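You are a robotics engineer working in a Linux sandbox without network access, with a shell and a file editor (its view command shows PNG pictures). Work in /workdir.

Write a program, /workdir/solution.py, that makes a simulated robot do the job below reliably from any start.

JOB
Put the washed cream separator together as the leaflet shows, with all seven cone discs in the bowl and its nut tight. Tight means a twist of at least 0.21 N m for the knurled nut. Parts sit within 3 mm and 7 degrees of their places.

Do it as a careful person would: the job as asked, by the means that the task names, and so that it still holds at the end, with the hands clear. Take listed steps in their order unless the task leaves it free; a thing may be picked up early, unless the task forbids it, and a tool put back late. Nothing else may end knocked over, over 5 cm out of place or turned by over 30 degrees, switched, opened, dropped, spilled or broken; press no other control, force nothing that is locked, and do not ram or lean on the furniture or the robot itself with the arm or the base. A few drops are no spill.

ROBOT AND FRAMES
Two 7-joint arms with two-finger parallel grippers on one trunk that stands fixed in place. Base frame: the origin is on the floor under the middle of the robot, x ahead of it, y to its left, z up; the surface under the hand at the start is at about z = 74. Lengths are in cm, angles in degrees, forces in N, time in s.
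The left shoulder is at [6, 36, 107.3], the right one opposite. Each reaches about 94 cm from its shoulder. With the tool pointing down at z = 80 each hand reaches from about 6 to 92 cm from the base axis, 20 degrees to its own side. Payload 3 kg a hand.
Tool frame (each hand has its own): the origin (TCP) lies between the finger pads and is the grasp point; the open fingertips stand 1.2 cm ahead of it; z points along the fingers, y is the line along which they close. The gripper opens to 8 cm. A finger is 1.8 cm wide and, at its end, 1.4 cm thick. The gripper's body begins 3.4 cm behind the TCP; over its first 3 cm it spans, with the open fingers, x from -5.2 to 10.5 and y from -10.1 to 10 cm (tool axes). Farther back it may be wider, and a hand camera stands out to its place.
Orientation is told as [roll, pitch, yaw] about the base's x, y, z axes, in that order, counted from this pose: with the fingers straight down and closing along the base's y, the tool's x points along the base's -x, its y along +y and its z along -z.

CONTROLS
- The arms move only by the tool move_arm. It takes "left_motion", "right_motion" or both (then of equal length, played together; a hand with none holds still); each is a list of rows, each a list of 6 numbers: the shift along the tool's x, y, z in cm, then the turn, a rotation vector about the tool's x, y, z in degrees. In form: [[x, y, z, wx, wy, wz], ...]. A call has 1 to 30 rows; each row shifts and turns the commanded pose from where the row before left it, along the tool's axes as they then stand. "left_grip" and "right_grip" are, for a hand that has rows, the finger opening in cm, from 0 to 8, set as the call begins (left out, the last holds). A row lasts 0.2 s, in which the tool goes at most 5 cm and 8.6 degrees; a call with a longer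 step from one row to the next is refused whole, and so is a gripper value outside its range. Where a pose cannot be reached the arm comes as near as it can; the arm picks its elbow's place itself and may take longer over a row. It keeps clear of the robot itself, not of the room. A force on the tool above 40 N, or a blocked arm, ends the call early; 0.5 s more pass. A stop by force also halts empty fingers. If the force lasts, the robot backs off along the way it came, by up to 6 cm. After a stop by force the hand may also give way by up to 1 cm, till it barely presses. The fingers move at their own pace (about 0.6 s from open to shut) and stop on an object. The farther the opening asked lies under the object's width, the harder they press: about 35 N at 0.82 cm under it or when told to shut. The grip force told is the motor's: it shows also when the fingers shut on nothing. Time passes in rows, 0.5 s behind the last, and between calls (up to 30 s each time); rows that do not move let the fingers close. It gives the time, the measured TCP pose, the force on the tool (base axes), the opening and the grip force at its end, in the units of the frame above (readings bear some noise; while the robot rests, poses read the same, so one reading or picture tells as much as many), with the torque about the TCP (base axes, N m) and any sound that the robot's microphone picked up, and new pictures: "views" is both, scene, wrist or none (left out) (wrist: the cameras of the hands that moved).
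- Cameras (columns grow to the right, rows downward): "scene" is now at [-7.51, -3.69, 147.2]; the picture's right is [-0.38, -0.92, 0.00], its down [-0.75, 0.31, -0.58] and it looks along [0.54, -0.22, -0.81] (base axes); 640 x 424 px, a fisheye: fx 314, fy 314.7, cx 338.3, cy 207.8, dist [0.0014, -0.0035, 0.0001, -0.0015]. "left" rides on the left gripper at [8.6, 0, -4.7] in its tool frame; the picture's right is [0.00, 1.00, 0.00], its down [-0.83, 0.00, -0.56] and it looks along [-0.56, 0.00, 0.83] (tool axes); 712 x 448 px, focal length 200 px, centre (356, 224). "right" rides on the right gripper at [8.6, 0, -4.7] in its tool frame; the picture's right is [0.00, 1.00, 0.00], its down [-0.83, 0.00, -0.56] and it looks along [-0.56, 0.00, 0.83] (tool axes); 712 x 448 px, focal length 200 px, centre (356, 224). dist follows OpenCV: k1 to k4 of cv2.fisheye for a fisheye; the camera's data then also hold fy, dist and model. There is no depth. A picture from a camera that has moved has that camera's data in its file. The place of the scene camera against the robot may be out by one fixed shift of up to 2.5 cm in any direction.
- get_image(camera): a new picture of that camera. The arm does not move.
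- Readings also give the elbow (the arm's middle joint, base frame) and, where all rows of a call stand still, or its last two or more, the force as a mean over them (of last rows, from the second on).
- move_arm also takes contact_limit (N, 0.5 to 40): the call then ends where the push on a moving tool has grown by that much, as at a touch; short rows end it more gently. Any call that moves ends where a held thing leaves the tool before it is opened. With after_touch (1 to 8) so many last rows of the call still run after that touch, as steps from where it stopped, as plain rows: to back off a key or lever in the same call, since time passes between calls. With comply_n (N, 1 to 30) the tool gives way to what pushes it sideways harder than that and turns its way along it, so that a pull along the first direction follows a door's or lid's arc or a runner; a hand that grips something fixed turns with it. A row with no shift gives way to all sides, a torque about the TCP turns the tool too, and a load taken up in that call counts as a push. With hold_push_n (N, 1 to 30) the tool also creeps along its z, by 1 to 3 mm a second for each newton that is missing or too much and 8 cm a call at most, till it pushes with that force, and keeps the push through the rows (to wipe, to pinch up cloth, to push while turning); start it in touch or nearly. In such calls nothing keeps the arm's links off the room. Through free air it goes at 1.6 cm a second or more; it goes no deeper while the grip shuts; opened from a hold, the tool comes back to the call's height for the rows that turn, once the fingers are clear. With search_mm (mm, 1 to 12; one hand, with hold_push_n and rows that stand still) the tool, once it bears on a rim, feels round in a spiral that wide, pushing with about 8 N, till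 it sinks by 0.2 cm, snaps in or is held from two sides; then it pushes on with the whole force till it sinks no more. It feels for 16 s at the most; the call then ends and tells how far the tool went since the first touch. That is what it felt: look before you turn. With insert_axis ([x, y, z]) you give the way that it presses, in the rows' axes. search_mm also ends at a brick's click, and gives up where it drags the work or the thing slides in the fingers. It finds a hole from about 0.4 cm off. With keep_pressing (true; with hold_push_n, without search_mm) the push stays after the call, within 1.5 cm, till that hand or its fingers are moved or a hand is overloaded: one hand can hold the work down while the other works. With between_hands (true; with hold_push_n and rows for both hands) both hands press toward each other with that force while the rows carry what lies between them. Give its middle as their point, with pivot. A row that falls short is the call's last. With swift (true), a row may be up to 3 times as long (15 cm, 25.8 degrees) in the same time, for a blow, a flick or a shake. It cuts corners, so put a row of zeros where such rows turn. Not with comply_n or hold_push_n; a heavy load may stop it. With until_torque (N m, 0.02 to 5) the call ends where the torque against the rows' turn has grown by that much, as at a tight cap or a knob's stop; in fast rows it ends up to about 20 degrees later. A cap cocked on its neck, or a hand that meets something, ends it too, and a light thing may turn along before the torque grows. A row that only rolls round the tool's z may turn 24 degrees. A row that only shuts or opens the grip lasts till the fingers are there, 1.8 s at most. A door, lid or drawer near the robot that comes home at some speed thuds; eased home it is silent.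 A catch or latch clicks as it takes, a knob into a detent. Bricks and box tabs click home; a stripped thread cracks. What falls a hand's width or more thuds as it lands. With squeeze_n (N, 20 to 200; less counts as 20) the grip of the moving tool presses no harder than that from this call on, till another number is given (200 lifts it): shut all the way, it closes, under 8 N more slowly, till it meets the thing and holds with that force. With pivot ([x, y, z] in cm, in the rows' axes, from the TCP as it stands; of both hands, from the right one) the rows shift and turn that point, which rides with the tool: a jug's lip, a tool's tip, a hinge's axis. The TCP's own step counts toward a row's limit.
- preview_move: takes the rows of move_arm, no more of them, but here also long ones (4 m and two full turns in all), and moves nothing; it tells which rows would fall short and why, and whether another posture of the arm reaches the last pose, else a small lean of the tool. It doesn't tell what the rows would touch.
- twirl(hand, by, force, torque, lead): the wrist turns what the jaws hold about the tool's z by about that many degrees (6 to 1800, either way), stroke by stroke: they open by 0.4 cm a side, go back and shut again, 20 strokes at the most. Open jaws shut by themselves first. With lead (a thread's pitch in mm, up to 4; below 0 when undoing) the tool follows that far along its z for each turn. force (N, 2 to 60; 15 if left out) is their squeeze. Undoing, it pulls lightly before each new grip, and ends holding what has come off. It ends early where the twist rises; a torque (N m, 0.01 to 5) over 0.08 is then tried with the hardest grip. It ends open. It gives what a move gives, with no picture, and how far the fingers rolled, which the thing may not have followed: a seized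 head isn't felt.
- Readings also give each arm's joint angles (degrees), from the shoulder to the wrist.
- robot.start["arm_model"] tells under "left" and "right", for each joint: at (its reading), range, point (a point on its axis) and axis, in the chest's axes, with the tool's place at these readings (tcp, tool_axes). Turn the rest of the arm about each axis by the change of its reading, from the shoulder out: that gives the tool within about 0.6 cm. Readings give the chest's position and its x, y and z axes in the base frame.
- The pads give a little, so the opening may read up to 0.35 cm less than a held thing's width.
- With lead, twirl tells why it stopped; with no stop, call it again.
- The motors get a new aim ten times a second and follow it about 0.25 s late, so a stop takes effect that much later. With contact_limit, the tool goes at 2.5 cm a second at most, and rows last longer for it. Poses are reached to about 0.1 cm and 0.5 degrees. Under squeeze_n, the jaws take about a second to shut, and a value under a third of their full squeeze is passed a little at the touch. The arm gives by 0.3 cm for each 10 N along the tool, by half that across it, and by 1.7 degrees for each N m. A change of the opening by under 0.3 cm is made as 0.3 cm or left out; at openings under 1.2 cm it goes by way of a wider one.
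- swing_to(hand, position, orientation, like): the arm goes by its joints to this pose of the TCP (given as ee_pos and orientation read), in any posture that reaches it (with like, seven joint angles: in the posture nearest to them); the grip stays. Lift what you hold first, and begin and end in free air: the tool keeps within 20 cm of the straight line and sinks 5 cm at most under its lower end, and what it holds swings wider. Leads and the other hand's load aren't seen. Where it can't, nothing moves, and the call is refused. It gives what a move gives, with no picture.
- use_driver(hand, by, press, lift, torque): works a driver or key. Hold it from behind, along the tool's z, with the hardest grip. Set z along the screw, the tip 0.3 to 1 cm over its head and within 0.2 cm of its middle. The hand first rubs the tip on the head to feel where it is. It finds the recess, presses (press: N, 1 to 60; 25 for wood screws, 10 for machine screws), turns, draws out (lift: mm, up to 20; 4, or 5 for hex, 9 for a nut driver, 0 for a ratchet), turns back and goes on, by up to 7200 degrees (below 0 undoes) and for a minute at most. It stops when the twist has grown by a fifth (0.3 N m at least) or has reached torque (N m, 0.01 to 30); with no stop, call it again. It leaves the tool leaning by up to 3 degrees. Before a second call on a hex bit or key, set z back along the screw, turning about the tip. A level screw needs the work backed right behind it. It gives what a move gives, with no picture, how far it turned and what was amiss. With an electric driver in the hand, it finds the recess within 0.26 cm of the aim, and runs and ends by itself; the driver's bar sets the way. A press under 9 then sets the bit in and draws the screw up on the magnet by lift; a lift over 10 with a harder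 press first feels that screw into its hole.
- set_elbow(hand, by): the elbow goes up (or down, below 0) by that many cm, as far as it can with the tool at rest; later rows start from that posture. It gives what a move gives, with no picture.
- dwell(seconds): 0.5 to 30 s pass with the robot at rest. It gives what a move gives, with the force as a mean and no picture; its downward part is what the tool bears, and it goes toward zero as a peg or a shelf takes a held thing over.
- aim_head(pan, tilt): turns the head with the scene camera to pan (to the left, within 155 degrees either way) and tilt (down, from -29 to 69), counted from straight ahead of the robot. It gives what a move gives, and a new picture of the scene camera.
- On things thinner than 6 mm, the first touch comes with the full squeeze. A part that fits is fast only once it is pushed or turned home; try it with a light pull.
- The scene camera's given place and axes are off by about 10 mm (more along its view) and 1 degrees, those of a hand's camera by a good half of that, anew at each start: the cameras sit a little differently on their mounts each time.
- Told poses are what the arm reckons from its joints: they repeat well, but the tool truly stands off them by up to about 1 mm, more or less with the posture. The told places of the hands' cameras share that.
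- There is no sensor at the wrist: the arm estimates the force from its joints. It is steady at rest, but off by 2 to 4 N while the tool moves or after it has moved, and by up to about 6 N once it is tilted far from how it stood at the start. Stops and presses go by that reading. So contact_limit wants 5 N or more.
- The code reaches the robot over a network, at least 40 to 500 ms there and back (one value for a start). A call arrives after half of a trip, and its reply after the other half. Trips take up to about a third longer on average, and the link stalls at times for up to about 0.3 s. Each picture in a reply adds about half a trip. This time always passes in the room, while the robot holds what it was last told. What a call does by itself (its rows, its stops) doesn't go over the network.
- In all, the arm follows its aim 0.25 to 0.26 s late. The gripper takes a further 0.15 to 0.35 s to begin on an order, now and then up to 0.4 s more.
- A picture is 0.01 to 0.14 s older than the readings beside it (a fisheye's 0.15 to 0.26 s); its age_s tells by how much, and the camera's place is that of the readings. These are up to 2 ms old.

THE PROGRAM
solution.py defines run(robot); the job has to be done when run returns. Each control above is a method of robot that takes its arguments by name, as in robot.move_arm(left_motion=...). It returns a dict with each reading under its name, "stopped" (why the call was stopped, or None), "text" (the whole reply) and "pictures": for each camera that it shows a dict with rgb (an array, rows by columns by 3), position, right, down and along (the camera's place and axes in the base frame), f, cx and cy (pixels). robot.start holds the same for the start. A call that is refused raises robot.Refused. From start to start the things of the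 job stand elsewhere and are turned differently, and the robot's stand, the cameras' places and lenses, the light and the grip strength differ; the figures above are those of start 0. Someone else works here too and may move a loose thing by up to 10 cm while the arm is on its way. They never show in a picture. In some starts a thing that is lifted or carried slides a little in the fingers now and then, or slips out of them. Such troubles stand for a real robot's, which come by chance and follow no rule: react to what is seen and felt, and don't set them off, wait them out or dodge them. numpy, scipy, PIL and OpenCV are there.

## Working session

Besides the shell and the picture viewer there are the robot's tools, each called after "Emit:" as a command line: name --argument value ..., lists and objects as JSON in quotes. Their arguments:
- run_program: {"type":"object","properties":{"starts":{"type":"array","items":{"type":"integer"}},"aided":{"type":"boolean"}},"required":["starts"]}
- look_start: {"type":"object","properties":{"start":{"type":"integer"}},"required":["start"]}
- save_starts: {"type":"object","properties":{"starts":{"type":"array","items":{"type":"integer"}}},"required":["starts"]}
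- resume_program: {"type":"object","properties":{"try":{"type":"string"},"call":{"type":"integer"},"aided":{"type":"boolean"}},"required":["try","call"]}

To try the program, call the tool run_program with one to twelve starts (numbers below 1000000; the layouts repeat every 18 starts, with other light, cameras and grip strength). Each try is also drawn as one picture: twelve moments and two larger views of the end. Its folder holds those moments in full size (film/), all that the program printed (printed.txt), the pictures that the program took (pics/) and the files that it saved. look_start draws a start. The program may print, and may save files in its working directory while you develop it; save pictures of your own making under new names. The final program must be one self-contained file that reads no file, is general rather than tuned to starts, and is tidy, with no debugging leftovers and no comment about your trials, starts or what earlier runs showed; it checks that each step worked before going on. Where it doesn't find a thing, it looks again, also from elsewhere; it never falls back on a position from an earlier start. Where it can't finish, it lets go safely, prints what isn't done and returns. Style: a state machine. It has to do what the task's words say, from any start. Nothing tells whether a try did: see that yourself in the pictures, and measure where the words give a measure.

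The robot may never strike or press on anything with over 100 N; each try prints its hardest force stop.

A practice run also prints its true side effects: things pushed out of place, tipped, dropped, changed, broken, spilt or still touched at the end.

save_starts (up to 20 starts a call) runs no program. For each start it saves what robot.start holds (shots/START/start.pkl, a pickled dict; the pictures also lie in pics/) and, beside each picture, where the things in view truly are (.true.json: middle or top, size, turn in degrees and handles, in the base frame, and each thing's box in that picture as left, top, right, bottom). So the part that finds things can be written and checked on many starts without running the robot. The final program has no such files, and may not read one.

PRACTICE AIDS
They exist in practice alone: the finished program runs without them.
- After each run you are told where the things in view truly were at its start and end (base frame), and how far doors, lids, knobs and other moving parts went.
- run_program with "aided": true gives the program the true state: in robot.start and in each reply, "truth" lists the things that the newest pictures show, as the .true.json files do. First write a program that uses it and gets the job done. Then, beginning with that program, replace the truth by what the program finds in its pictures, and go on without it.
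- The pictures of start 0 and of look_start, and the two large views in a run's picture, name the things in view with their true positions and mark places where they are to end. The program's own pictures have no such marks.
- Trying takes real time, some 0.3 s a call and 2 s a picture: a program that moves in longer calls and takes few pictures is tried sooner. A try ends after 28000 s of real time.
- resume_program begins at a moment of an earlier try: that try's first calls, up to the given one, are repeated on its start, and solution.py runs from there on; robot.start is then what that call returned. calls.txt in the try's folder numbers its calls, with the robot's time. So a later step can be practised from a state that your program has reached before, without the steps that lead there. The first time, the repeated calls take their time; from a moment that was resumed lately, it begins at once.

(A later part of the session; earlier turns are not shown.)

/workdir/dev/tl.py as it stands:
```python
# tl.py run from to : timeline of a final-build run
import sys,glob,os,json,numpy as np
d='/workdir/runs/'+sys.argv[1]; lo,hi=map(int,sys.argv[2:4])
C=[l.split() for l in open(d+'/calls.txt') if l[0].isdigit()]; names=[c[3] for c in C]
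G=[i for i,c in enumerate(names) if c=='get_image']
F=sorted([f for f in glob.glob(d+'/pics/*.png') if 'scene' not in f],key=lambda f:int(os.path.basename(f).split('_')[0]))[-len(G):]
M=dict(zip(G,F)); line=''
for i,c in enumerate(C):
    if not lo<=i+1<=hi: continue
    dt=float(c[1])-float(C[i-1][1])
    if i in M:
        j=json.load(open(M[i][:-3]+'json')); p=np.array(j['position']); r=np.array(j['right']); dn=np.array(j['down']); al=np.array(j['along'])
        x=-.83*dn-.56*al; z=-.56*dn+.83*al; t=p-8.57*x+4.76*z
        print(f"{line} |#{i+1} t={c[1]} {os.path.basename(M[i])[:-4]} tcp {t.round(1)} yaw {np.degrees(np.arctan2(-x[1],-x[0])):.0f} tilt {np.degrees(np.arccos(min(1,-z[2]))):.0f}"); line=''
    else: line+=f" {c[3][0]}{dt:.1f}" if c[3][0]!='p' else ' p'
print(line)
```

View /workdir/runs/074_start164/film.png

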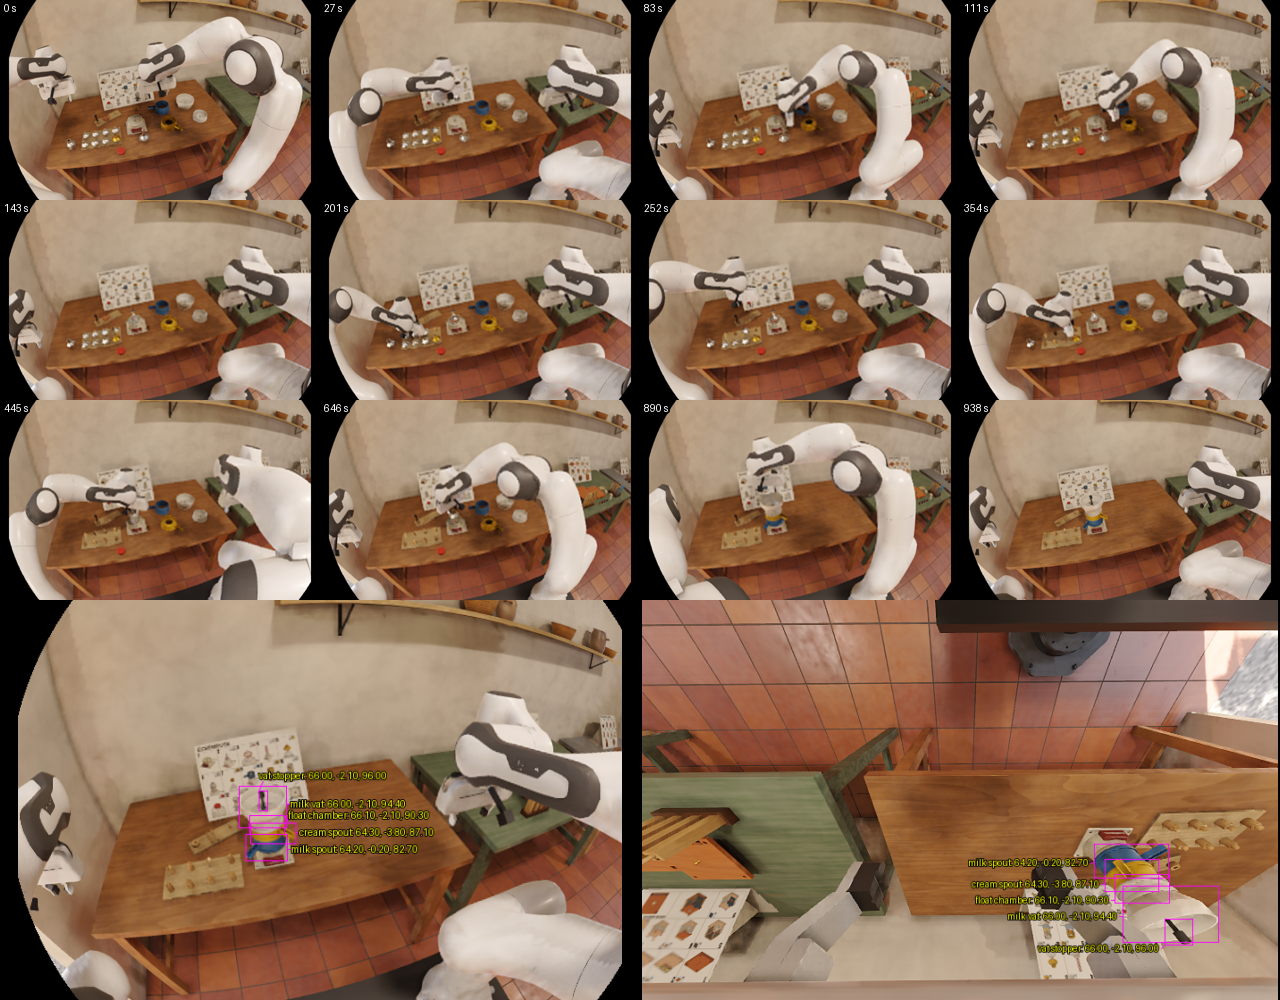

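```bash
cd /workdir && grep -n "NUT_TORQUE =" solution.py; grep -n "def twirl" -A16 solution.py; grep -n "def try_twist" -A22 solution.py; sed -n 2270,2303p solution.py; python3 dev/tl.py 074_start164 200 252 | tail -22
```

```text
1657:NUT_THREAD, NUT_LEAD_MM, NUT_TORQUE = 0.85, 1.5, 0.21
1535:    def twirl(self, hand, **options):
1536-        """Turn what is between the fingers; tells whether the torque was reached."""
1537-        self.reading = self.robot.twirl(hand=hand, **options)
1538-        return "torque asked" in (self.reading["stopped"] or "")
1539-
1540-    def twist(self, hand):
1541-        return self.reading[hand + "_wrist_torque"][2]
1542-
1543-    def try_twist(self, hand, torque, grip):
1544-        """Grip and turn clockwise in small steps, up to a torque; gives the most that was felt."""
1545-        gripped = abs(self.fingers(hand, 0, squeeze_n=200) - grip.width) < 0.4
1546-        twists = [self.twist(hand)]
1547-        while gripped and len(twists) < 10 and twists[-1] - twists[0] < torque:
1548-            self.send(hand, [[0, 0, 0, 0, 0, 1.2]] * 4)
1549-            twists.append(self.twist(hand))
1550-        self.fingers(hand, grip.after)
1551-        return max(twists) - max(twists[0], self.twist(hand))
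1543:    def try_twist(self, hand, torque, grip):
1544-        """Grip and turn clockwise in small steps, up to a torque; gives the most that was felt."""
1545-        gripped = abs(self.fingers(hand, 0, squeeze_n=200) - grip.width) < 0.4
1546-        twists = [self.twist(hand)]
1547-        while gripped and len(twists) < 10 and twists[-1] - twists[0] < torque:
1548-            self.send(hand, [[0, 0, 0, 0, 0, 1.2]] * 4)
1549-            twists.append(self.twist(hand))
1550-        self.fingers(hand, grip.after)
1551-        return max(twists) - max(twists[0], self.twist(hand))
1552-
1553-    def yaw_change(self, hand, start, end):
1554-        """About how far to turn between two poses so that the wrist keeps within its range."""
1555-        ends = np.array([start.p, end.p])
1556-        roll = posture(hand, ends, np.array([start.R, end.R])).roll
1557-        if length(start.p - self.tool(hand).p) < 0.01:
1558-            roll[0] = SIDE[hand] * self.reading[hand + "_joint angles"][6]
1559-        return np.diff(roll + bearing(ends - shoulder(hand)))[0]
1560-
1561-    def turn_to(self, hand, pose):
1562-        tool = self.tool(hand)
1563-        self.follow(hand, between(tool, pose, self.yaw_change(hand, tool, pose)))
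1564-
1565-    def route(self, hand, start, end, load=None):
        return max(self.shifts) > JOLT

    def rebuild(self):
        """State: count the top of a jolted stack as loose, so that it is put on afresh."""
        if self.rebuilds == MOST_REBUILDS:
            raise GiveUp("the top of the stack keeps being jolted out of its place")
        print("The stack has been jolted; its top is put on afresh.")
        self.rebuilds += 1
        self.tried = []
        self.scene.unstack(self.scene.kinds.index("milk" if self.shifts[0] > 0.3 else "cream"))
        return self.choose

    def finish(self):
        """State: take both hands away."""
        self.arms.park_both()
        if self.step == len(self.scene.steps):
            nut = "and its nut is tight" if self.nut_tight else "but its nut was not felt tight"
            print(f"The separator is put together, {nut}.")

    def give_up(self, reason):
        """Put back what is in the hand, take the hands away and tell what is left to do."""
        with contextlib.suppress(self.arms.robot.Refused):
            if self.holding:
                self.arms.travel(self.hand, self.plan.pick.shifted(4 * UP), self.part)
                self.arms.feel(self.hand, self.tool.at_height(TABLE))
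                self.let_go()
            if self.scene.drive:
                self.finish()
        left = ", ".join(NAMES[kind] for kind in self.scene.kinds[self.step:])
        print(f"Stopped: {reason}. Not done: {left}.")


def run(robot):
    Job(robot).run()
 m3.0 |#201 t=346.1 234_left tcp [64.7 18.5 85.3] yaw -71 tilt 16
 m2.1 |#203 t=348.4 236_left tcp [66.  18.9 82.3] yaw -71 tilt 16
 m1.9 m1.9 m2.0 m3.9 |#208 t=358.3 242_left tcp [66.  -1.8 91.4] yaw -82 tilt 23
 m1.3 m2.4 m1.2 m1.5 |#213 t=364.8 247_left tcp [66.1 -1.7 92.1] yaw -83 tilt 22
 p m3.2 |#216 t=368.8 250_left tcp [57.3 11.9 84.8] yaw -30 tilt 0
 m3.5 p m4.2 |#220 t=376.9 255_right tcp [55.  -4.6 96.1] yaw -34 tilt 0
 p m2.9 |#223 t=380.1 258_right tcp [ 54.5 -12.8  96. ] yaw 26 tilt 0
 p m3.2 |#226 t=383.8 261_right tcp [ 63.4 -17.4  96.2] yaw 100 tilt 0
 p m4.8 |#229 t=389.1 264_right tcp [55.5 -4.3 94.6] yaw -40 tilt 0
 p m2.5 |#232 t=391.9 267_right tcp [59.2 -9.9 86.3] yaw 5 tilt 0
 p m3.2 |#235 t=395.5 270_right tcp [ 61.4 -12.3  86.5] yaw 80 tilt 0
 m5.2 p m3.4 |#239 t=404.5 275_left tcp [57.2 12.  84.6] yaw -30 tilt 7
 m2.7 m2.1 m1.4 m4.1 |#244 t=415.0 280_left tcp [66.1 -2.1 91.3] yaw -90 tilt 8
 m1.3 m2.5 m1.0 m1.4 |#249 t=421.4 285_left tcp [66.1 -1.9 92.1] yaw -90 tilt 8
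 p m4.2 |#252 t=426.2 289_left tcp [58.  44.3 88. ] yaw 8 tilt 0
```

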